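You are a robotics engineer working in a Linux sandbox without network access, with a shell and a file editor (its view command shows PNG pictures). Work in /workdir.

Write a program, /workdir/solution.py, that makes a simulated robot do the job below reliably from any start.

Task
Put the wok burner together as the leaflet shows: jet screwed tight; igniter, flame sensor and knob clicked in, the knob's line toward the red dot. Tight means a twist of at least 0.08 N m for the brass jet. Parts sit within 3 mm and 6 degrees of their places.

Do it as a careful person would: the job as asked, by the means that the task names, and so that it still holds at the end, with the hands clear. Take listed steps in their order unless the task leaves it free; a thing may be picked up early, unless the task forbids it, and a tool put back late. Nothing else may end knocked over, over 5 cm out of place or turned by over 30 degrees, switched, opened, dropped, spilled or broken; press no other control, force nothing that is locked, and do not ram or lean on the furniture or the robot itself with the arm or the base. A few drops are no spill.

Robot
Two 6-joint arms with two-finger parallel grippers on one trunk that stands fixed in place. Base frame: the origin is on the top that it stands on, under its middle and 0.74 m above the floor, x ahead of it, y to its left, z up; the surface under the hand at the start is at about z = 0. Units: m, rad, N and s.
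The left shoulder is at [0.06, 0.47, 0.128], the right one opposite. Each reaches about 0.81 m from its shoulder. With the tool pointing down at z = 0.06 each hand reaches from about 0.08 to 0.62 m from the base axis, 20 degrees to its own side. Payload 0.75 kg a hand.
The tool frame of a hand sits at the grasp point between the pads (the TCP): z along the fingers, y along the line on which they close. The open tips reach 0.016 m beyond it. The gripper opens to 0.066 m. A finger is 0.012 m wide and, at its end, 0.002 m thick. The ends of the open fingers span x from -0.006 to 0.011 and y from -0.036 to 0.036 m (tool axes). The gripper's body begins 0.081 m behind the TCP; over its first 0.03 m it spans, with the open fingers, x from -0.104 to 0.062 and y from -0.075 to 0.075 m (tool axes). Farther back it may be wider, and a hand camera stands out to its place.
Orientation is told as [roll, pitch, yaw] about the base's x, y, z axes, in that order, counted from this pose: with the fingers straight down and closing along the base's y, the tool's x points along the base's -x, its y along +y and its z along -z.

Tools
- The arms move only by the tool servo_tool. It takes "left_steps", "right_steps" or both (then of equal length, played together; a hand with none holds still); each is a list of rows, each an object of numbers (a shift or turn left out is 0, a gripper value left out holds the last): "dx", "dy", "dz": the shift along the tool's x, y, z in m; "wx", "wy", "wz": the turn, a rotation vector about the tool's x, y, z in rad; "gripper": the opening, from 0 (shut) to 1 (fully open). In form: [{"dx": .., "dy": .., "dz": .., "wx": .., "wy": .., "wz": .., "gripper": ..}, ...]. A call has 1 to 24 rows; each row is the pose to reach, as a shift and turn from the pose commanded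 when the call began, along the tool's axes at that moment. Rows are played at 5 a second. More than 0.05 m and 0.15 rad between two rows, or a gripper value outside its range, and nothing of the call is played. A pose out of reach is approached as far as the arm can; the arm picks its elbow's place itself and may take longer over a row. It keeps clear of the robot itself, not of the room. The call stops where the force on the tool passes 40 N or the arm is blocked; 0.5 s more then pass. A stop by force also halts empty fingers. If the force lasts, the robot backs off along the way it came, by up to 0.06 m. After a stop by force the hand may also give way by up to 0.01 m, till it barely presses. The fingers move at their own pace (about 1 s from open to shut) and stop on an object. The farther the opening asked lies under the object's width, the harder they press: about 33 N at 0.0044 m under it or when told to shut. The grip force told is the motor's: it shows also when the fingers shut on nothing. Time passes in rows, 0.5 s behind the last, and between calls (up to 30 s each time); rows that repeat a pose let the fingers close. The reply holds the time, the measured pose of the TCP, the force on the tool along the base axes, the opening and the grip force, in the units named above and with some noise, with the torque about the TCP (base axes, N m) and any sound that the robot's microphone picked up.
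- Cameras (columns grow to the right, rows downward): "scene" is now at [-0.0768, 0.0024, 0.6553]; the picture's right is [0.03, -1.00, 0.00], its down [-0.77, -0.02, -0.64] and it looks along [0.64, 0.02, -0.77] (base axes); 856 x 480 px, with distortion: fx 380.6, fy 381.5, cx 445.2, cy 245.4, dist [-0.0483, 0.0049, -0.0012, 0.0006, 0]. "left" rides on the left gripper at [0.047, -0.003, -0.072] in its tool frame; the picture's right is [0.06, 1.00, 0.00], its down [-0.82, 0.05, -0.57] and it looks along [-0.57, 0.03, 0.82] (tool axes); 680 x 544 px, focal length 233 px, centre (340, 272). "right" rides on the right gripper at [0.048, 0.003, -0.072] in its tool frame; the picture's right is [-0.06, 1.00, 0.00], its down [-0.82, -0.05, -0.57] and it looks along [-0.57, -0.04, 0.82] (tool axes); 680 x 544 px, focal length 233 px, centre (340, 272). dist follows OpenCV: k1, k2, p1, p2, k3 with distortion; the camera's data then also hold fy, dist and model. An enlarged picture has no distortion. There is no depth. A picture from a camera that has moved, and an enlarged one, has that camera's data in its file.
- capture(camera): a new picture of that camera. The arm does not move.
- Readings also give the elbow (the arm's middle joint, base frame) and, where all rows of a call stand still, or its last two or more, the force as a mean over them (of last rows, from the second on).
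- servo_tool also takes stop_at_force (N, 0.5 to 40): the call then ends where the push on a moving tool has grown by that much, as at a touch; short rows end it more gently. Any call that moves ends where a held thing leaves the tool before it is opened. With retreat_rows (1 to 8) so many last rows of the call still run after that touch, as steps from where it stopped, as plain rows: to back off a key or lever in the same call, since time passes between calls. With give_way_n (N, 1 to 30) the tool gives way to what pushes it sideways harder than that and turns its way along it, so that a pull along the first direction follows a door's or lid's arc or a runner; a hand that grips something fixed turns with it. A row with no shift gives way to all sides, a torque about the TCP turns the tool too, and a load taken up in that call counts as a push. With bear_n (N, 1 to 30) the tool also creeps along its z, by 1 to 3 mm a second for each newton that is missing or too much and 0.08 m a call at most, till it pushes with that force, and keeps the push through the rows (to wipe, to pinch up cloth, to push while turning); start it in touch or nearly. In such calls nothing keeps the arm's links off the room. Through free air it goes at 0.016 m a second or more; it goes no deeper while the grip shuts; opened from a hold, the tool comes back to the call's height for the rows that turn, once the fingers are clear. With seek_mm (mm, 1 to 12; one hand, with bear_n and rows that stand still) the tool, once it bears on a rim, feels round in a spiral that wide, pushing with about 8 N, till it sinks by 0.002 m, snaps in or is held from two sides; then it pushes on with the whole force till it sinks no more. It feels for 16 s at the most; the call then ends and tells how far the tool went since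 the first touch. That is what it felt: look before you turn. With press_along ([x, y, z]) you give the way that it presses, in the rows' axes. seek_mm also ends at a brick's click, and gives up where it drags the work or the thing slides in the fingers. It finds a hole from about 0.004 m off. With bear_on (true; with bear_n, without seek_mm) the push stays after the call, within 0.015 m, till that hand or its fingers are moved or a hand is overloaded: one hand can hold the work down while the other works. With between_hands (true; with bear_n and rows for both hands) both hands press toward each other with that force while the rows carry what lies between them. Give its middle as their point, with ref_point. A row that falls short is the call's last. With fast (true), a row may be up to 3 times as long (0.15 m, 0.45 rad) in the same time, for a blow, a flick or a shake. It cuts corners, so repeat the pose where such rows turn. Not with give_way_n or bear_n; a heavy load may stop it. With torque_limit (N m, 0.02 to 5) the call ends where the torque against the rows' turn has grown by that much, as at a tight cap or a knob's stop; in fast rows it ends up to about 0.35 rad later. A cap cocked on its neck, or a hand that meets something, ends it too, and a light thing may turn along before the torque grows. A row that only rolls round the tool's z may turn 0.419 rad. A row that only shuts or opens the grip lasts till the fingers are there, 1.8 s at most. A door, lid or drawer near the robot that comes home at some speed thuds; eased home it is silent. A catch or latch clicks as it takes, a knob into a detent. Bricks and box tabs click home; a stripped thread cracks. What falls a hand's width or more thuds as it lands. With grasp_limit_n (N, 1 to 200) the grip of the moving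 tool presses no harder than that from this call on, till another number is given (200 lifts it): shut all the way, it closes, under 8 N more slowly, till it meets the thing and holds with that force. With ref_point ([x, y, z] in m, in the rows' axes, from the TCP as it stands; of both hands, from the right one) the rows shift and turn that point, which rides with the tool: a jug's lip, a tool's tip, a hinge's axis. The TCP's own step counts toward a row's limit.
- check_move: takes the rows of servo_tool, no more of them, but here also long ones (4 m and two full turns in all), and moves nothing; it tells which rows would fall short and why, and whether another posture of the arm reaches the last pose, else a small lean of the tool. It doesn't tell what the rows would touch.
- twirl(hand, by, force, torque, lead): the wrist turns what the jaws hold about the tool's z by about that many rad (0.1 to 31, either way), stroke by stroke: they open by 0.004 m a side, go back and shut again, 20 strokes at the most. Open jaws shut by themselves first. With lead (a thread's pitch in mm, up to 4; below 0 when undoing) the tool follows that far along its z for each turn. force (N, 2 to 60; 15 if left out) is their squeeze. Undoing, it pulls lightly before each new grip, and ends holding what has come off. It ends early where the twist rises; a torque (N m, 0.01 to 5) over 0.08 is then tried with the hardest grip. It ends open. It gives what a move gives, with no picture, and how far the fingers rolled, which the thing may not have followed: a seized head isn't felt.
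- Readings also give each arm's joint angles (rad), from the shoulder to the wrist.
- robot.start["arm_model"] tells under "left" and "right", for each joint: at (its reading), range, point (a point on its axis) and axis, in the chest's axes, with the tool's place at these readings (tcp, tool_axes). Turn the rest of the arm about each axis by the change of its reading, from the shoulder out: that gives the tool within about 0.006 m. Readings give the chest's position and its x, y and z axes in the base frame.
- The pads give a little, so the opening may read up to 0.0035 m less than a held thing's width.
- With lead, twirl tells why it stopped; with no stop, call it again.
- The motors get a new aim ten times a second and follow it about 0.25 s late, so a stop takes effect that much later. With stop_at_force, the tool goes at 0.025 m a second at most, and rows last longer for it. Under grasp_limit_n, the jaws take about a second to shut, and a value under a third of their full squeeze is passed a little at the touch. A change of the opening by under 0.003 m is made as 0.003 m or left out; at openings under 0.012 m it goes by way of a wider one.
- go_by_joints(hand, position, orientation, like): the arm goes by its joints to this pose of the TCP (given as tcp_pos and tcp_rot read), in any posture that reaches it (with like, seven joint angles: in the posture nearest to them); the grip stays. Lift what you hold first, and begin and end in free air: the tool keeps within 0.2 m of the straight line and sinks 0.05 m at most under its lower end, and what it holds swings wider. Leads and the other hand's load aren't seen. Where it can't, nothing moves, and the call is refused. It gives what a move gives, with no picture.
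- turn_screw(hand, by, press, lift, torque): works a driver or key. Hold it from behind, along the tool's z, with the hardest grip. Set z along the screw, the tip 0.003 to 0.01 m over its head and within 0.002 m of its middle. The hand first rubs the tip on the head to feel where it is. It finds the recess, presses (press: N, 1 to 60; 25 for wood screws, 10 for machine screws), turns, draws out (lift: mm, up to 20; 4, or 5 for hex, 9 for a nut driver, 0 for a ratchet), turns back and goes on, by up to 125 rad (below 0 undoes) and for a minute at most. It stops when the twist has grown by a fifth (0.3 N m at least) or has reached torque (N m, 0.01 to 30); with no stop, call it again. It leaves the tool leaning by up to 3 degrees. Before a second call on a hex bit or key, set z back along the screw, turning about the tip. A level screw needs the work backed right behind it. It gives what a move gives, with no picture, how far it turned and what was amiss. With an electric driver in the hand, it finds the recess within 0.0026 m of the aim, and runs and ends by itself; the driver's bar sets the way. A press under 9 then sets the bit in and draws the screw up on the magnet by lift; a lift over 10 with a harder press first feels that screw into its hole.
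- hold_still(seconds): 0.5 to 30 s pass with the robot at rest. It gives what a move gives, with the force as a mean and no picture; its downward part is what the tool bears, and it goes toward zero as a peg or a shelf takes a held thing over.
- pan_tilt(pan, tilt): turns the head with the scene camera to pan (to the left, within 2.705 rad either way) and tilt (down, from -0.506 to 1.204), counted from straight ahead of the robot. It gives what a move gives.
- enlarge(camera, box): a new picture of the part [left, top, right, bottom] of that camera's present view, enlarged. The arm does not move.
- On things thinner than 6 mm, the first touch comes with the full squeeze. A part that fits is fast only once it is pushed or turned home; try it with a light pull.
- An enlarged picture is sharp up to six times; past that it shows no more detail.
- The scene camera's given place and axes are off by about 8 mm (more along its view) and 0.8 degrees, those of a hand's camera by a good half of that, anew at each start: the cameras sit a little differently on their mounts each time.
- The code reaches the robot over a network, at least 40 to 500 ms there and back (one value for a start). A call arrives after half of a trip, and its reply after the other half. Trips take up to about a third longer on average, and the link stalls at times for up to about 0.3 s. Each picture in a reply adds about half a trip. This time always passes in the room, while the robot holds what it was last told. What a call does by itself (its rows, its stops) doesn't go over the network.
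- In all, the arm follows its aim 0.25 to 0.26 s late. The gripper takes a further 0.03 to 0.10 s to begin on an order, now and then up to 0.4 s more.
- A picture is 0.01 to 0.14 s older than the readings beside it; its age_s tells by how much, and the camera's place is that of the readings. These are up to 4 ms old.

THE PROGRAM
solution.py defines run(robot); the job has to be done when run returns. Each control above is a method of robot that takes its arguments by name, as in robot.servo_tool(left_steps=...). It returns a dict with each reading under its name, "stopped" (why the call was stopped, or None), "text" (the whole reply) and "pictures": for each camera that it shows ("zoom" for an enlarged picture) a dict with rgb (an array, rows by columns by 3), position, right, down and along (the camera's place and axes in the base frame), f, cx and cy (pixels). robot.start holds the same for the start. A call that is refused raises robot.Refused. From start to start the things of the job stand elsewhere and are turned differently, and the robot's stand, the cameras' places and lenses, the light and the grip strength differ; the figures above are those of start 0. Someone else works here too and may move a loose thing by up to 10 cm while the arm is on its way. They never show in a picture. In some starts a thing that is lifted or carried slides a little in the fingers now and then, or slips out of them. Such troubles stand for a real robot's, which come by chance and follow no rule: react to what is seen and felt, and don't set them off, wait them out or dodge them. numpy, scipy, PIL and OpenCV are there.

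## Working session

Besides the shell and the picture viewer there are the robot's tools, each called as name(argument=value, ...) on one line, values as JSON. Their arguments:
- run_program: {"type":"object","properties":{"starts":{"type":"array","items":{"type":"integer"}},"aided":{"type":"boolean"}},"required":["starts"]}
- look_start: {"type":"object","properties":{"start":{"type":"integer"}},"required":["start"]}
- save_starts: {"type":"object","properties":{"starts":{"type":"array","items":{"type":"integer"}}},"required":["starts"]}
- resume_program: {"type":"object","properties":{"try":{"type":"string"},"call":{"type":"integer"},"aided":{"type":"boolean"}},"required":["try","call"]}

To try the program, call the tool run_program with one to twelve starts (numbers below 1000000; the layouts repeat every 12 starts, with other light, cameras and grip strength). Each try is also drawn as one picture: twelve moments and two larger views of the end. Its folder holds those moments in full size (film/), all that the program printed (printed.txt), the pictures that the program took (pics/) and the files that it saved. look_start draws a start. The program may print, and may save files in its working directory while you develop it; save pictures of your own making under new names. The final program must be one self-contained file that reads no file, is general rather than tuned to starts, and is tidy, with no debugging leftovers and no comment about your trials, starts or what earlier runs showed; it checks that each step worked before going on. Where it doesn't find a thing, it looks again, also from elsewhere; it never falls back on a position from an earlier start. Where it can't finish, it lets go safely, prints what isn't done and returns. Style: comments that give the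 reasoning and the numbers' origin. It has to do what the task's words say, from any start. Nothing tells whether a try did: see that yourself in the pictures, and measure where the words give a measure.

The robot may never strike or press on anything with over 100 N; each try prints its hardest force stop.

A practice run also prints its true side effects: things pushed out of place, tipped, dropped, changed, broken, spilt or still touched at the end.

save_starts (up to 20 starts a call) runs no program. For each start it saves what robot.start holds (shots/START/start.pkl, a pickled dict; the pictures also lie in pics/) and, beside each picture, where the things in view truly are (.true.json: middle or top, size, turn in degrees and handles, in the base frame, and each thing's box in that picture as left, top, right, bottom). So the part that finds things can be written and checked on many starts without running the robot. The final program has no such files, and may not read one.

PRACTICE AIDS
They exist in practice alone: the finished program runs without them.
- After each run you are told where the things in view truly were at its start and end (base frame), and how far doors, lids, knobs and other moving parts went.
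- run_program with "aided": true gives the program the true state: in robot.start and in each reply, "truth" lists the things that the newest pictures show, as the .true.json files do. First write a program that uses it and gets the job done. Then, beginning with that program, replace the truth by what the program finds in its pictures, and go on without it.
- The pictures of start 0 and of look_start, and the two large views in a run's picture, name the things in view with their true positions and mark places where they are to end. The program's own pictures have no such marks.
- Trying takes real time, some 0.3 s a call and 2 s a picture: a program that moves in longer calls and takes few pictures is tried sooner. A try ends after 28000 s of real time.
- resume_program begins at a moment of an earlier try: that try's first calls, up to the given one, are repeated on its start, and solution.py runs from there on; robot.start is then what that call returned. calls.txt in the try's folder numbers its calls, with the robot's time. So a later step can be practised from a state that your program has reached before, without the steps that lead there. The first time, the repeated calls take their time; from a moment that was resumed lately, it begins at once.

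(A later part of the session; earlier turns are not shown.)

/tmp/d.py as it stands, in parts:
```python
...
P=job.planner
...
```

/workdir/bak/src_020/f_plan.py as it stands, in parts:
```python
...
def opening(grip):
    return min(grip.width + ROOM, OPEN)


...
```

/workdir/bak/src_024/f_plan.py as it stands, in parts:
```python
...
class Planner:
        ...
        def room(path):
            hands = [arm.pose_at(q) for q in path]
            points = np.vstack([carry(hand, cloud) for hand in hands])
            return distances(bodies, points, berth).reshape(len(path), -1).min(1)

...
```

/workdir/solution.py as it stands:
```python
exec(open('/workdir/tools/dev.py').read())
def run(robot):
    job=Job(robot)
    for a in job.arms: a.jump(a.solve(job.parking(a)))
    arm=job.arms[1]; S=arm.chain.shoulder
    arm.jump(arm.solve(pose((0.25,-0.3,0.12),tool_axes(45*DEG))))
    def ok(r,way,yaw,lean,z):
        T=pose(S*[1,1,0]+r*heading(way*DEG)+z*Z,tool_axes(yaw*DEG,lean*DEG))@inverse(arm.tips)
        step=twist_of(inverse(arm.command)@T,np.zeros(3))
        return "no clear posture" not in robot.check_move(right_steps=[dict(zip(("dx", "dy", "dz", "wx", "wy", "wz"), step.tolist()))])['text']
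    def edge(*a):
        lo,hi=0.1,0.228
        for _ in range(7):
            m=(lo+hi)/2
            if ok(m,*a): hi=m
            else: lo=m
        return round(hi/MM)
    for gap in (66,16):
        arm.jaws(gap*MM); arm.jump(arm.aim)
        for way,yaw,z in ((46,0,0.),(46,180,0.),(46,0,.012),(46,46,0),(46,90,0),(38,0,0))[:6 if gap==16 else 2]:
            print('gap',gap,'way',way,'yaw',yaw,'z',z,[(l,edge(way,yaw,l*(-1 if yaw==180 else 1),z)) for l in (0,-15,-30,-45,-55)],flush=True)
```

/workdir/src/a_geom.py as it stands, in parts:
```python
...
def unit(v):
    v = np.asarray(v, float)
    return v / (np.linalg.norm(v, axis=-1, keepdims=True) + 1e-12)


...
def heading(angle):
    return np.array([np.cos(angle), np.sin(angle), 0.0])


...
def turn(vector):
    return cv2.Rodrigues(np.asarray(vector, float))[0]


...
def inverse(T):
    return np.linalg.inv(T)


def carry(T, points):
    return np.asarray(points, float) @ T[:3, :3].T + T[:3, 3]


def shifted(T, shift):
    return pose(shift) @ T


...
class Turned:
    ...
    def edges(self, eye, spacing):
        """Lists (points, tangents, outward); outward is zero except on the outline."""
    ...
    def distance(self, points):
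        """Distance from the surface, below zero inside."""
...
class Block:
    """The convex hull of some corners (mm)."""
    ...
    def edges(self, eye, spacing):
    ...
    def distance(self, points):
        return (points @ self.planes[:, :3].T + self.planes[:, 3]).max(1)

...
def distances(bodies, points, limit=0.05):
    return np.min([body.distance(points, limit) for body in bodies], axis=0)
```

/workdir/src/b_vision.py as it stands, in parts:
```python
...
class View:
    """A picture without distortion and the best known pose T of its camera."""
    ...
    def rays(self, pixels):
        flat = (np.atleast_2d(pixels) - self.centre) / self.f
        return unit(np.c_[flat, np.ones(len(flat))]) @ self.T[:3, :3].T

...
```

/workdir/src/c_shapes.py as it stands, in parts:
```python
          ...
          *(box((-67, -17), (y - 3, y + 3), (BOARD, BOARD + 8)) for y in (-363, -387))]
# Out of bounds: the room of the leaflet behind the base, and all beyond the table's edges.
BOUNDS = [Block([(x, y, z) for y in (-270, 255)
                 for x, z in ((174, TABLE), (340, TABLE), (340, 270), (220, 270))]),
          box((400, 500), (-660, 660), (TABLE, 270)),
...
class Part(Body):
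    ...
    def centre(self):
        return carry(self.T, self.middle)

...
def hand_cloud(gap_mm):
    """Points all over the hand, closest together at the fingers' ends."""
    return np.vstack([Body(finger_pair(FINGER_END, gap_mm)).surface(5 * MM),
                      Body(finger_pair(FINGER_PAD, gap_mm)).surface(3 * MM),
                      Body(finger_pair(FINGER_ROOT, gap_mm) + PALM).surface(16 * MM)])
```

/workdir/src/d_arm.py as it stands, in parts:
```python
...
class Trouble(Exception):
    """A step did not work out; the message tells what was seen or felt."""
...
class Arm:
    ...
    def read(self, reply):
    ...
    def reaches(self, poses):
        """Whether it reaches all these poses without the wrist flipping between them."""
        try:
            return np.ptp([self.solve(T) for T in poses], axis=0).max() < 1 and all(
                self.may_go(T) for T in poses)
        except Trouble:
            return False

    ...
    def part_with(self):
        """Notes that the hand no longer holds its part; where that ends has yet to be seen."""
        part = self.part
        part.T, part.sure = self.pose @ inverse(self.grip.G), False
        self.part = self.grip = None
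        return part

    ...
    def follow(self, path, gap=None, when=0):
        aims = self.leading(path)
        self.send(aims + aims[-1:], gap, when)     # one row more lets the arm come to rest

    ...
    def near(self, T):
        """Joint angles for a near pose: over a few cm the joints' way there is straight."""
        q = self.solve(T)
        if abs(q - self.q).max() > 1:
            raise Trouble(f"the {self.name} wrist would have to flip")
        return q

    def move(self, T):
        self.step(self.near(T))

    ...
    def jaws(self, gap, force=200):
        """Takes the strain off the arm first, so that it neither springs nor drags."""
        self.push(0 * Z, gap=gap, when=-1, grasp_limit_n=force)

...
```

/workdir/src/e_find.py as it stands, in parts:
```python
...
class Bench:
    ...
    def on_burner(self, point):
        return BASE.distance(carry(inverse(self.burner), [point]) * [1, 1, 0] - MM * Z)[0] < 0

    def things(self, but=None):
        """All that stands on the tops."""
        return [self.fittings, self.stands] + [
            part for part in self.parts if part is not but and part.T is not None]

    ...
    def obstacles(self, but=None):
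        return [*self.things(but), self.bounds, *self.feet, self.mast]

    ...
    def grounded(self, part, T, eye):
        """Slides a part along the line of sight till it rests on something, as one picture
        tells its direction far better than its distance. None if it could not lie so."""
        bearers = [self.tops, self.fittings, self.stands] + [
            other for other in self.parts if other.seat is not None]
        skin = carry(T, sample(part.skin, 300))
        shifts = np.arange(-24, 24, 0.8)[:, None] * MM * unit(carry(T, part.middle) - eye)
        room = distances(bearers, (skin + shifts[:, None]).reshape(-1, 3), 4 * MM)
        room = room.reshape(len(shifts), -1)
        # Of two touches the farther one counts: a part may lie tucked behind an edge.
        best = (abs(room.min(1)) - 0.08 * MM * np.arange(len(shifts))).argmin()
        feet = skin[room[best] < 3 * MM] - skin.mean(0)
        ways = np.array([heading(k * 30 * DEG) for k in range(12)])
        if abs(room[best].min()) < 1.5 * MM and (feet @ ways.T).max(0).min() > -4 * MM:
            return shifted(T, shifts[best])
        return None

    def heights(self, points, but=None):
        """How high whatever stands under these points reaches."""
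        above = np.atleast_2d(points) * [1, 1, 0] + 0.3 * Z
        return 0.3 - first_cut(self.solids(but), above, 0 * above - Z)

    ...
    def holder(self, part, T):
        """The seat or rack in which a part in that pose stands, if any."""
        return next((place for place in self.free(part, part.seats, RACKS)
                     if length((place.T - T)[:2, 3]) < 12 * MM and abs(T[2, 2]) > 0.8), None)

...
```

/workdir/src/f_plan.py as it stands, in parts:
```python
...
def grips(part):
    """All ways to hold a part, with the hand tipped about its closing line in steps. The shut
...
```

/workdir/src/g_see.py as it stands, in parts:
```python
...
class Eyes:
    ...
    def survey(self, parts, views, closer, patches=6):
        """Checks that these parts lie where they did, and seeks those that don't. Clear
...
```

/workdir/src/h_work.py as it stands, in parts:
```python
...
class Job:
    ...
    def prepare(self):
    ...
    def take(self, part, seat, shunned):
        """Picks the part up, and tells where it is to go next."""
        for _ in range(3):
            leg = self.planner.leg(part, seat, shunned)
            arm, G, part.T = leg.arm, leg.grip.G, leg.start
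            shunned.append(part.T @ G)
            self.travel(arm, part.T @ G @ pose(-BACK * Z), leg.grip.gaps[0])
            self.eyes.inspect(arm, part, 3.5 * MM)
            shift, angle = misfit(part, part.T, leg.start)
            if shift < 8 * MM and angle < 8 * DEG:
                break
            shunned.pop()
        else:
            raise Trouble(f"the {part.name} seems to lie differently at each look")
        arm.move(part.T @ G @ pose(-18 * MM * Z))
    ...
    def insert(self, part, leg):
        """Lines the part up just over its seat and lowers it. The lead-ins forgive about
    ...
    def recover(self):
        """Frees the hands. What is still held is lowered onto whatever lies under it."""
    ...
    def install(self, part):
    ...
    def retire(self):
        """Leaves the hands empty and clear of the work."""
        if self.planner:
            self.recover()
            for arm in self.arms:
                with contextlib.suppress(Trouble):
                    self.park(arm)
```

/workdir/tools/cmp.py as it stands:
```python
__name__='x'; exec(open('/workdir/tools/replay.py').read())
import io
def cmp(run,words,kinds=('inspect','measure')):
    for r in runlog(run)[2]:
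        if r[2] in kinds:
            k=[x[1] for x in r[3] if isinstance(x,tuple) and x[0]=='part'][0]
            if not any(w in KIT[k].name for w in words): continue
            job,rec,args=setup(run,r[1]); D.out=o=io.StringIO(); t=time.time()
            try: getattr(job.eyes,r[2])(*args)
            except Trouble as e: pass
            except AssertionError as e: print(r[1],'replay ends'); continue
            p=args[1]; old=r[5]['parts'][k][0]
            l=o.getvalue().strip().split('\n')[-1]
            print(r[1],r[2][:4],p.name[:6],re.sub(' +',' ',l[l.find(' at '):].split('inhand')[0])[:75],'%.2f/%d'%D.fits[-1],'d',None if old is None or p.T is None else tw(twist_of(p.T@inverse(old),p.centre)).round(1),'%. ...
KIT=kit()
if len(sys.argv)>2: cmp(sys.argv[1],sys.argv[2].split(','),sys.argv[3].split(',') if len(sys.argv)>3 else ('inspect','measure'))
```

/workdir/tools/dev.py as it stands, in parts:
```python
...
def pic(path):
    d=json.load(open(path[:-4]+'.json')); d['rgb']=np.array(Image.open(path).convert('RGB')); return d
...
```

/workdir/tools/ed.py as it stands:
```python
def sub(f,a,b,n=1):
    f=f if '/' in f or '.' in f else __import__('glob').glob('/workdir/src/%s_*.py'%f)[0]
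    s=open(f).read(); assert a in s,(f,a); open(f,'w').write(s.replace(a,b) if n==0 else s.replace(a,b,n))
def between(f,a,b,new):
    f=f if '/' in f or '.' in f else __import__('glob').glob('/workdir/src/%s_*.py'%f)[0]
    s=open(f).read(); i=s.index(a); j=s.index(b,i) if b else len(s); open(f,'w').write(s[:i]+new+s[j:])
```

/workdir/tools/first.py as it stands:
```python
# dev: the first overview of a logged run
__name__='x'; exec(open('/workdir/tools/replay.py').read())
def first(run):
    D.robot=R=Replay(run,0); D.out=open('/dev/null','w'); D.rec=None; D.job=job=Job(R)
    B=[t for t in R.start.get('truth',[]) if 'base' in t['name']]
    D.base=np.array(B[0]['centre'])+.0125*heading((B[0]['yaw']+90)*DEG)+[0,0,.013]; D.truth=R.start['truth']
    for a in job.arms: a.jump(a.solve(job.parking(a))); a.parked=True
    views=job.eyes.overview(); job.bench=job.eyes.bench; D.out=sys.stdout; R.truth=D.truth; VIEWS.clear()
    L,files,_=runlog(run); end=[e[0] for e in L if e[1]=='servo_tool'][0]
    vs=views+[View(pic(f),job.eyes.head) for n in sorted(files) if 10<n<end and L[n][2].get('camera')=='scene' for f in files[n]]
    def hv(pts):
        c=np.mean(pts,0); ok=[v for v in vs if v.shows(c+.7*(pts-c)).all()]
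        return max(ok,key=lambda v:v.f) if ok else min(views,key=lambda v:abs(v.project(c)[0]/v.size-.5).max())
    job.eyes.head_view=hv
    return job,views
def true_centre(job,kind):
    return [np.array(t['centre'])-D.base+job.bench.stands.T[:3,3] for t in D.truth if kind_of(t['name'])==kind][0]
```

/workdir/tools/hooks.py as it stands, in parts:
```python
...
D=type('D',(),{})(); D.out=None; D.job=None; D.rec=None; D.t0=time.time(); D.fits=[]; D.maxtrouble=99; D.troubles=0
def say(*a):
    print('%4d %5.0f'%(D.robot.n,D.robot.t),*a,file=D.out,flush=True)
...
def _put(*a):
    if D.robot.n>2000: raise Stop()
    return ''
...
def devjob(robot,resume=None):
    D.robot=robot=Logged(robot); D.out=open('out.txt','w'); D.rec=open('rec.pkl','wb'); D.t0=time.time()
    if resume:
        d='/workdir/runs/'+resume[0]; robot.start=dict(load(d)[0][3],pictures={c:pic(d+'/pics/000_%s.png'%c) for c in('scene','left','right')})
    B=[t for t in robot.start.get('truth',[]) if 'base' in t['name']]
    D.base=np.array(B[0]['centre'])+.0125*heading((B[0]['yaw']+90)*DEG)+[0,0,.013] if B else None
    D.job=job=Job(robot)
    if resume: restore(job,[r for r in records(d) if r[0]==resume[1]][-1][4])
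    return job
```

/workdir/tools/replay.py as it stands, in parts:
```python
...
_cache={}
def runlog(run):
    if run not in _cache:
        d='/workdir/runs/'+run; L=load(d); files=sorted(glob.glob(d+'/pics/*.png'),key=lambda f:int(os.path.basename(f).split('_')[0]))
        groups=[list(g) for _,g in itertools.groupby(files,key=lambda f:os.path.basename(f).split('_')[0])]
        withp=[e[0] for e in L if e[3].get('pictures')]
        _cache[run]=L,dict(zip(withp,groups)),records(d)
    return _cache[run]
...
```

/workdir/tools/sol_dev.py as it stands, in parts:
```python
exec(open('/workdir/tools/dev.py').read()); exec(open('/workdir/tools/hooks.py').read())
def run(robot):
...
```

View /tmp/a.png

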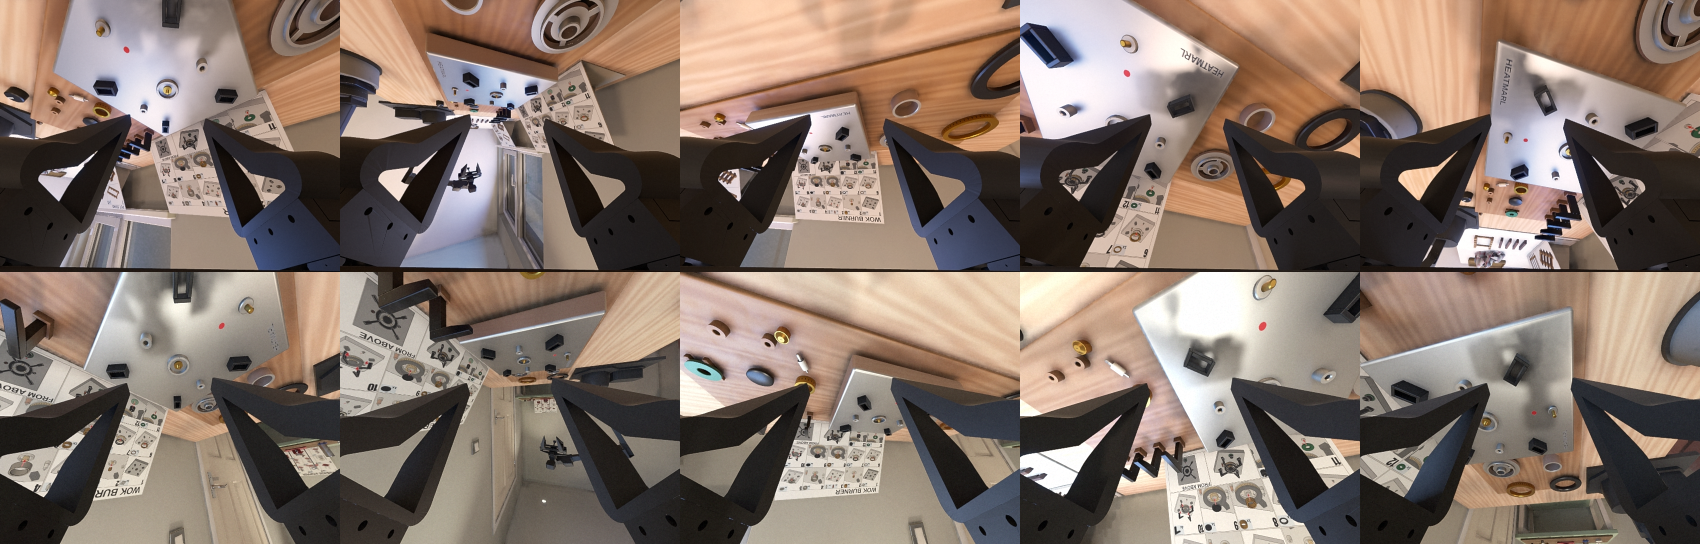

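```bash
cd /workdir && cat > /tmp/e.py <<'P'
__name__='x'; exec(open('/workdir/tools/replay.py').read())
sift=cv2.SIFT_create()
for s in range(170,182):
    run='030_start%d'%s; L,files,recs=runlog(run)
    B=[t for t in L[0][3]['truth'] if 'base' in t['name']][0]
    t=[t for e in L for t in (e[3].get('truth') or []) if 'leaflet' in t['name']]
    if t: t=t[0]; print(s,((np.array(t['centre'])-B['centre'])@turn((B['yaw']+90)*DEG*Z)/MM+[-12.5,0,-13]).round(),t['size'],t['yaw']-B['yaw'])
    st=recs[0][4]; Bi=inverse(st['burner']); head=Bi@st['head']
    n=[e[0] for e in L if e[1]=='capture' and e[2]['camera']=='scene'][0]
    # lines in the zoomed views: the leaflet's upright lines meet in its vanishing point
    N=[];H=[]
    for k in range(n+4,n+7):
        v=View(pic(files[k][0]),head); g=cv2.cvtColor(v.rgb,cv2.COLOR_RGB2GRAY)
        for x0,y0,x1,y1 in cv2.createLineSegmentDetector().detect(g)[0].reshape(-1,4):
            if np.hypot(x1-x0,y1-y0)<45: continue
            r=v.rays([[x0,y0],[x1,y1]]); P=v.eye+r*((TABLE*MM-v.eye[2])/r[:,2])[:,None]
            if P[:,0].min()>.17 and abs(P[:,1]).max()<.36:
                d=unit(P[1]-P[0])
                if abs(d[0])>.7: N.append(unit(np.cross(*r)))
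                elif P[:,0].max()<.22 and abs(P[:,1].mean())<.27 and np.hypot(x1-x0,y1-y0)>60: H.append(round(P[:,0].mean()/MM))
    N=np.array(N); a=np.arange(0,45,.5); sc=[np.exp(-(N@[np.sin(x*DEG),0,np.cos(x*DEG)]/.008)**2).sum() for x in a]
    print(s,'lean',a[np.argmax(sc)],round(max(sc)),len(N),sorted(H)); _cache.clear()
P
python3 /tmp/e.py | cut -c1-200
```

```text
170 [279. -22.  76.] [0.42, 0.193, 0.265] 1.0
170 lean 29.5 10 16 [176, 179, 179, 182, 183, 184, 184, 187, 188, 196, 196, 198, 200, 200, 204, 209]
171 lean 31.5 12 24 [173, 173, 175, 189, 189, 189, 193, 196, 200, 202, 204, 204, 205, 206, 207, 210]
172 [288. -74.  76.] [0.42, 0.193, 0.265] 0.0
172 lean 29.5 16 21 [176, 189, 190, 191, 196, 196, 196, 196, 205, 205, 205, 205, 206, 207, 207, 207]
173 lean 28.5 11 18 [176, 188, 191, 193, 193, 197, 199, 206, 207, 208, 208, 211]
174 [283.  -0.  75.] [0.42, 0.193, 0.265] 0.0
174 lean 30.0 18 24 [174, 186, 186, 186, 187, 191, 192, 200, 200, 202, 203, 206]
175 [283. -17.  76.] [0.42, 0.193, 0.265] 1.0
175 lean 33.5 9 19 [175, 183, 185, 187, 188, 191, 198, 199, 201, 203, 205, 208]
176 [284.  67.  75.] [0.42, 0.193, 0.265] 1.0
176 lean 28.0 9 17 [176, 185, 186, 190, 190, 193, 199, 201, 202, 205, 207, 211]
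177 [283. -52.  76.] [0.42, 0.193, 0.265] -2.0
177 lean 27.0 11 17 [177, 177, 181, 182, 183, 185, 187, 187, 191, 192, 195, 197, 198, 198, 201, 201, 201, 203, 206]
178 lean 26.0 10 22 [175, 176, 177, 180, 182, 187, 189, 190, 191, 192, 200, 201, 206, 207, 208, 210]
179 lean 33.5 10 25 [174, 176, 176, 183, 188, 190, 191, 192, 195, 198, 198, 203, 203, 206, 207, 210, 211]
180 [272. -65.  75.] [0.42, 0.193, 0.265] 0.0
180 lean 30.0 23 35 [174, 175, 175, 175, 180, 180, 180, 188, 188, 189, 189, 190, 191, 191, 191, 202, 205, 207]
181 [282. -13.  75.] [0.42, 0.193, 0.265] -2.0
181 lean 26.5 9 21 [174, 174, 178, 182, 184, 185, 189, 191, 194, 196, 197, 200, 200, 201, 205, 207, 211]
```

```bash
cd /workdir && python3 - <<'P'
import sys; sys.path.insert(0,'tools')
from ed import *
sub('c','''# Out of bounds: the room of the leaflet behind the base, and all beyond the table's edges.
BOUNDS = [Block([(x, y, z) for y in (-270, 255)
                 for x, z in ((174, TABLE), (340, TABLE), (340, 270), (220, 270))]),''','''# Out of bounds: wherever the leaflet may lean behind the base, and all beyond the table's edges.
BOUNDS = [Block([(x, y, z) for y in (-290, 290)
                 for x, z in ((172, TABLE), (400, TABLE), (400, 220), (305, 220))]),''')
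P
for d in runs/02[4-8]_start* runs/030_start*; do grep -h -B40 -A14 "RECOVER.*slipped" $d/out.txt | awk -v d=$(basename $d) '/inspect/{if(after==1){sub(/.* at /,""); sub(/ERR.*tilt/,""); print d, name, "from", last, "to", substr($0,1,56); after=0} else {last=$0; sub(/.* at /,"",last); sub(/tilt.*/,"",last)}} /RECOVER.*slipped/{after=1; name=$6" "$7}'; done | sed 's/  */ /g'
```

```text
024_start138 flame ring from [142.8 376.2 -45.2] to [141.7 374.7 -45.2] tilt 0.1 yaw -29.5 0/0 0.85/430 (0.
024_start138 flame ring from [141.8 374.6 -44.9] to [139.1 372.8 -44.5] tilt 0.2 yaw 35.6 0/0 0.84/440 (0.1
024_start138 flame ring from [138.8 373. -44.5] to [140.3 374.8 -44.8] tilt 0.1 yaw -67.8 0/0 0.83/439 (0.
024_start138 flame ring from [140.4 374.7 -44.9] to [141.8 374.7 -44.5] tilt 0.2 yaw 61.6 0/0 0.85/428 (0.1
027_start154 pan support from [ 104.4 -187.2 -48.6] to [ 108.5 -189.7 -44.9] tilt 0.6 yaw -1.0 1/0 0.74/137 (
028_start157 pan support from [ 111.4 -370.1 -45.9] to [ 109.2 -369. -45. ] tilt 6.5 yaw -0.0 7/6 0.92/121 0
028_start157 pan support from [ 110.1 -190.6 -44.8] to [ 109.1 -190.7 -38.6] tilt 16.6 yaw 0.9 17/17 0.72/173
028_start160 bezel has from [ -36.8 -373.2 -37. ] to [ -20.4 -351. -39.1] tilt 15.3 yaw 17.9 15/16 0.76/30
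028_start161 flame ring from [ 48.7 409.2 -44.9] to [ 49.1 393.5 -45. ] tilt 0.2 yaw -161.9 0/0 0.78/445 (0
028_start163 pan support from [ 107.2 -251.5 -45.7] to [ 111.5 -248. -45.6] tilt 3.5 yaw -0.7 3/0 0.84/121 0
028_start165 cover ring from [-143.4 422.9 -44.9] to [-142.1 435. -46.3] tilt 15.2 yaw -74.7 15/15 0.78/5
030_start172 flame ring from [153.5 393.5 -46.9] to [148.9 394.3 -47.2] tilt 9.8 yaw 64.4 10/11 0.83/575 0.
030_start173 pan support from [-76.4 -75.1 -2.5] to [-101.5 -27.8 6.7] tilt 90.8 yaw -19.0 91/90 0.87/1
030_start178 centre disc from [ -6.4 -285.8 -44.8] to [ -1. -284.6 -44.6] tilt 1.7 yaw 139.2 2/0 0.66/285 
030_start178 pan support from [-76.4 -78.2 -1.5] to [-61.1 -52.1 0.7] tilt 4.1 yaw -137.0 4/0 0.55/173 0.
030_start180 pan support from [ 108.6 -191. -45.8] to [ 113.7 -189.4 -41.7] tilt 77.9 yaw -7.6 78/90 0.68/15grep: runs/025_start133/out.txt: No such file or directory
grep: runs/026_start133/out.txt: No such file or directory
```

```bash
cd /workdir && python3 - <<'P'
import sys; sys.path.insert(0,'tools')
from ed import *
between('e','''        # Of two touches the farther one counts''','''    def heights(''','''        # It rests where it touches something on all sides of its weight.
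        outward = (skin - skin.mean(0)) @ np.array([heading(k * 30 * DEG) for k in range(12)]).T
        rests = [k for k, gaps in enumerate(room) if abs(gaps.min()) < 1.5 * MM
                 and outward[gaps < 3 * MM].max(0).min() > -4 * MM]
        return shifted(T, shifts[min(rests, key=lambda k: abs(room[k].min()))]) if rests else None

''')
sub('e','''        bearers = [self.tops, self.fittings, self.stands] + [
            other for other in self.parts if other.seat is not None]
''','''        bearers = [self.tops, self.fittings, self.stands] + [
            other for other in self.things(part)[2:] if self.holder(other, other.T)]
''')
sub('h','''        """Picks the part up, and tells where it is to go next."""
''','''        """Picks the part up, and tells where it is to go next."""
        for arm in self.arms:
            # How near its foot the robot lets a hand go depends on the present opening.
            if arm.foot.distance(part.centre[None], 0.1)[0] < 0.1:
                arm.jaws(grips(part)[0].width + max(ROOMS))
''')
P
cat > tools/sol_drop.py <<'P'
exec(open('/workdir/tools/dev.py').read()); exec(open('/workdir/tools/hooks.py').read())
ONLY=None
def run(robot):
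    job=devjob(robot); D.maxtrouble=999; rng=np.random.default_rng(int(abs(D.robot.start['pictures']['scene']['rgb'].astype(int).sum())))
    put=Job.put; dropped=collections.Counter(); D.limit=4000
    def dropping(self,part,leg):
        n=dropped[part]; dropped[part]+=1
        if n==0 or (n==2 and self.bench.on_burner(part.centre)):
            arm=leg.arm; d=heading(rng.uniform(0,7))*rng.uniform(0,14*MM)+unit((leg.goal.T-part.T)[:3,3]*[1,1,0])*rng.choice([0,rng.uniform(0,30*MM)])+rng.uniform(0,10*MM)*Z
            for k in (1,.6,.3,0):
                H=shifted(arm.pose,k*d)
                if distances([self.bench.tops,*self.bench.obstacles(part)],np.vstack([carry(H,hand_cloud(round(arm.gap/MM)+8)),carry(H@inverse(arm.grip.G),part.skin)])).min()>5*MM and arm.reaches([H]): break
            arm.move(H); arm.part_with(); g=arm.gap
            arm.follow([arm.q,arm.near(shifted(arm.pose,heading(rng.uniform(0,7))*3*MM))],min(g+8*MM,OPEN),0)
            raise Trouble('DROPPED '+part.name)
        return put(self,part,leg)
    Job.put=dropping
    job.prepare(); P=job.bench.parts; needs={3:[0],4:[3],5:[4],6:[5],7:[4],8:[7],14:[13]}
    for k,p in enumerate(P):
        if ONLY and not any(w in p.name for w in ONLY) or any(P[j].seat is None for j in needs.get(k,[]) if j): continue
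        try: job.install(p)
        except Lost as e: say('END',e); job.recover()
        except Stop: break
    job.retire()
P
sed -i 's/if D.robot.n>2000: raise Stop()/if D.robot.n>getattr(D,"limit",2500): raise Stop()/' tools/hooks.py
python3 tools/cmp.py 030_start180 support inspect | tail -6 | cut -c1-150; python3 /tmp/d.py | sed 's/np.float64//g' | head -6 | cut -c1-150
cat > /tmp/s.py <<'P'
exec(open('/workdir/tools/first.py').read())
for s in sys.argv[1:]:
    job,views=first(s); t=time.time(); job.eyes.survey(job.bench.parts,views,job.eyes.head_view); _cache.clear()
P
(python3 /tmp/s.py 030_start17{0,1,2,3,4,5} & python3 /tmp/s.py 030_start1{76,77,78,79,80,81}; wait) | cut -c1-200
```

```text
1076 insp pan su  at [ 110.1 -188. -22.3] tilt 92.2 yaw -0.2 ERR [ 5. -0.5 4. ] tilt 92/90 0 0.83/174 d [ 0.6 -1.2  5.7 -0.1 -0.1 -0. ] 0.2s
1088 insp pan su  at [ 110. -188. -22.2] tilt 92.3 yaw -0.1 ERR [ 4.8 -0.5 4.1] tilt 92/90 0 0.81/172 d [ 0.7 -1.6  7.6 -0.1 -0.1 -0. ] 0.1s
1100 insp pan su  at [ 110.1 -188.2 -22.9] tilt 92.3 yaw -0.1 ERR [ 5. -0.7 3.4] tilt 92/90  0.82/172 d [ 0.7 -1.8  8.4 -0.1 -0.1 -0. ] 0.1s
1112 insp pan su  at [ 109.1 -186.5 -29.6] tilt 92.3 yaw -0.1 ERR [ 4.1 1.1 -3.3] tilt 92/90 0.83/170 d [ 0.1 -0.1  2.  -0.  -0.  -0. ] 0.1s
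1124 insp pan su  at [ 108.9 -186.6 -29.6] tilt 92.3 yaw -0.1 ERR [ 3.8 1. -3.3] tilt 92/90  0.82/171 d [ 0.1 -0.1  1.8 -0.  -0.  -0. ] 0.1s
1136 insp pan su  at [ 109.1 -186.7 -29.4] tilt 92.3 yaw -0.1 ERR [ 4. 0.9 -3.1] tilt 92/90  0.83/172 d [ 0.  0. -0.  0.  0. -0.] 0.1s
1064     0    seen_at right [-0.   0.   3.8 -0.  -0.  -0. ] left [-0.1  0.   3.   0.   0.   0. ]
1064     0 inspect right pan support at [ 110.  -187.8  -22.3] tilt 92.2 yaw -0.2 ERR [ 4.9 -0.3  4. ] tilt 92/90 0.84/174 0.22/177 0.83/174 (0.1s) 
th -68 [ 0. -1. 47.] awk 0.3 crowd 0.0 racks [((inf), inf), ((inf), inf), ((5.7), inf), ((1.6), (0.0))]
th -68 [-0.  1. 47.] awk 0.3 crowd 0.0 racks [((inf), inf), ((inf), inf), ((6.1), inf), ((1.6), (0.0))]
th -52 [ 0. -1. 35.] awk 0.6 crowd 0.0 racks [((inf), inf), ((8.8), inf), ((1.0), (0.0)), ((1.0), (0.0))]
th -52 [-0.  1. 37.] awk 0.6 crowd 0.0 racks [((inf), inf), ((9.6), inf), ((1.0), (0.0)), ((1.0), (0.0))]
  10     0 survey igniter? ERR [ 0.3  0.1 -0.4] tilt 90/90; flame sensor? ERR [-0.5  0.8 -0.2] tilt 90/90 0.61/165 0.61/164 0.64/178 0.35/159 0.37/181 0.34/173 (13.7s) 
  10     0 survey igniter? ERR [-0.4 -0.2  2. ] tilt 95/90; centre disc? ERR [-1.1  0.4  1.3] tilt 27/30 0.28/277 0.42/279 0.58/173 0.45/181 0.56/177 0.54/179 (14.0s) 
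  10     0 survey igniter? ERR [-0.2 -0.9  0.2] tilt 90/90; flame sensor? ERR [-0.9  2.7  0. ] tilt 90/90 0.58/176 0.48/175 0.41/156 0.41/156 0.41/178 0.41/178 (13.2s) 
  10     0 survey igniter? ERR [ 1.1  0.6 -0.2] tilt 90/90; flame sensor? ERR [ 2.3  0.1 -1. ] tilt 82/82 0.52/171 0.52/171 0.63/176 0.26/180 0.62/176 0.30/175 (14.9s) 
  10     0 survey flame sensor? ERR [-0.3  0.   0.1] tilt 88/90 0.59/189 0.52/188 0.59/178 0.47/176 0.59/178 0.47/173 (11.5s) 
  10     0 survey igniter? ERR [-3.2  3.1  0.5] tilt 91/90; flame sensor? ERR [-5.   2.7  0.2] tilt 89/90 0.62/174 0.47/176 0.54/178 0.39/167 0.38/168 0.53/176 (13.0s) 
  10     0 survey igniter? ERR [-1.3  1.7 -0.1] tilt 90/90; flame sensor? ERR [-4.5  8.   7.4] tilt 129/90 0.60/176 0.48/176 0.35/156 0.27/162 0.27/168 0.36/142 (13.0s) 
  10     0 survey igniter? ERR [ 0.8 -0.6  0.2] tilt 91/90; flame sensor? ERR [ 2.4 -1.6  0. ] tilt 90/90; centre disc? ERR [0.8 2.5 0.7] tilt 7/11 0.48/180 0.62/177 0.22/151 0.23/169 0.23/173 0.24/17
  10     0 survey flame ring ERR [-7.   0.7  0.3] tilt 0/0; cover ring ERR [-6.7 -2.1  0.1] tilt 0/0 0.44/108 0.44/210 0.87/192 0.63/192 0.40/228 0.39/228 (11.9s) 
  10     0 survey igniter? ERR [-1.9  0.2 -0.3] tilt 90/90; flame sensor? ERR [-1.9  0.8  0.2] tilt 92/90 0.37/136 0.30/155 0.20/179 0.20/175 0.21/155 0.21/176 (21.2s) 
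  10     0 survey jet? ERR [ 0.2 -1.3  0.6] tilt 180/180; igniter? ERR [ 2.1  0.2 -0.2] tilt 90/90; flame sensor? ERR [ 2.2 -0.4  0. ] tilt 90/90 0.60/168 0.41/179 0.53/197 0.34/192 0.23/197 0.26/198 
  10     0 survey igniter? ERR [-3.6  1.  -0.1] tilt 90/90 0.36/194 0.39/232 0.49/170 0.63/177 0.49/171 0.23/173 (12.4s) 
```

```bash
cd /workdir && cp tools/sol_drop.py solution.py
```

```text
(no output)
```

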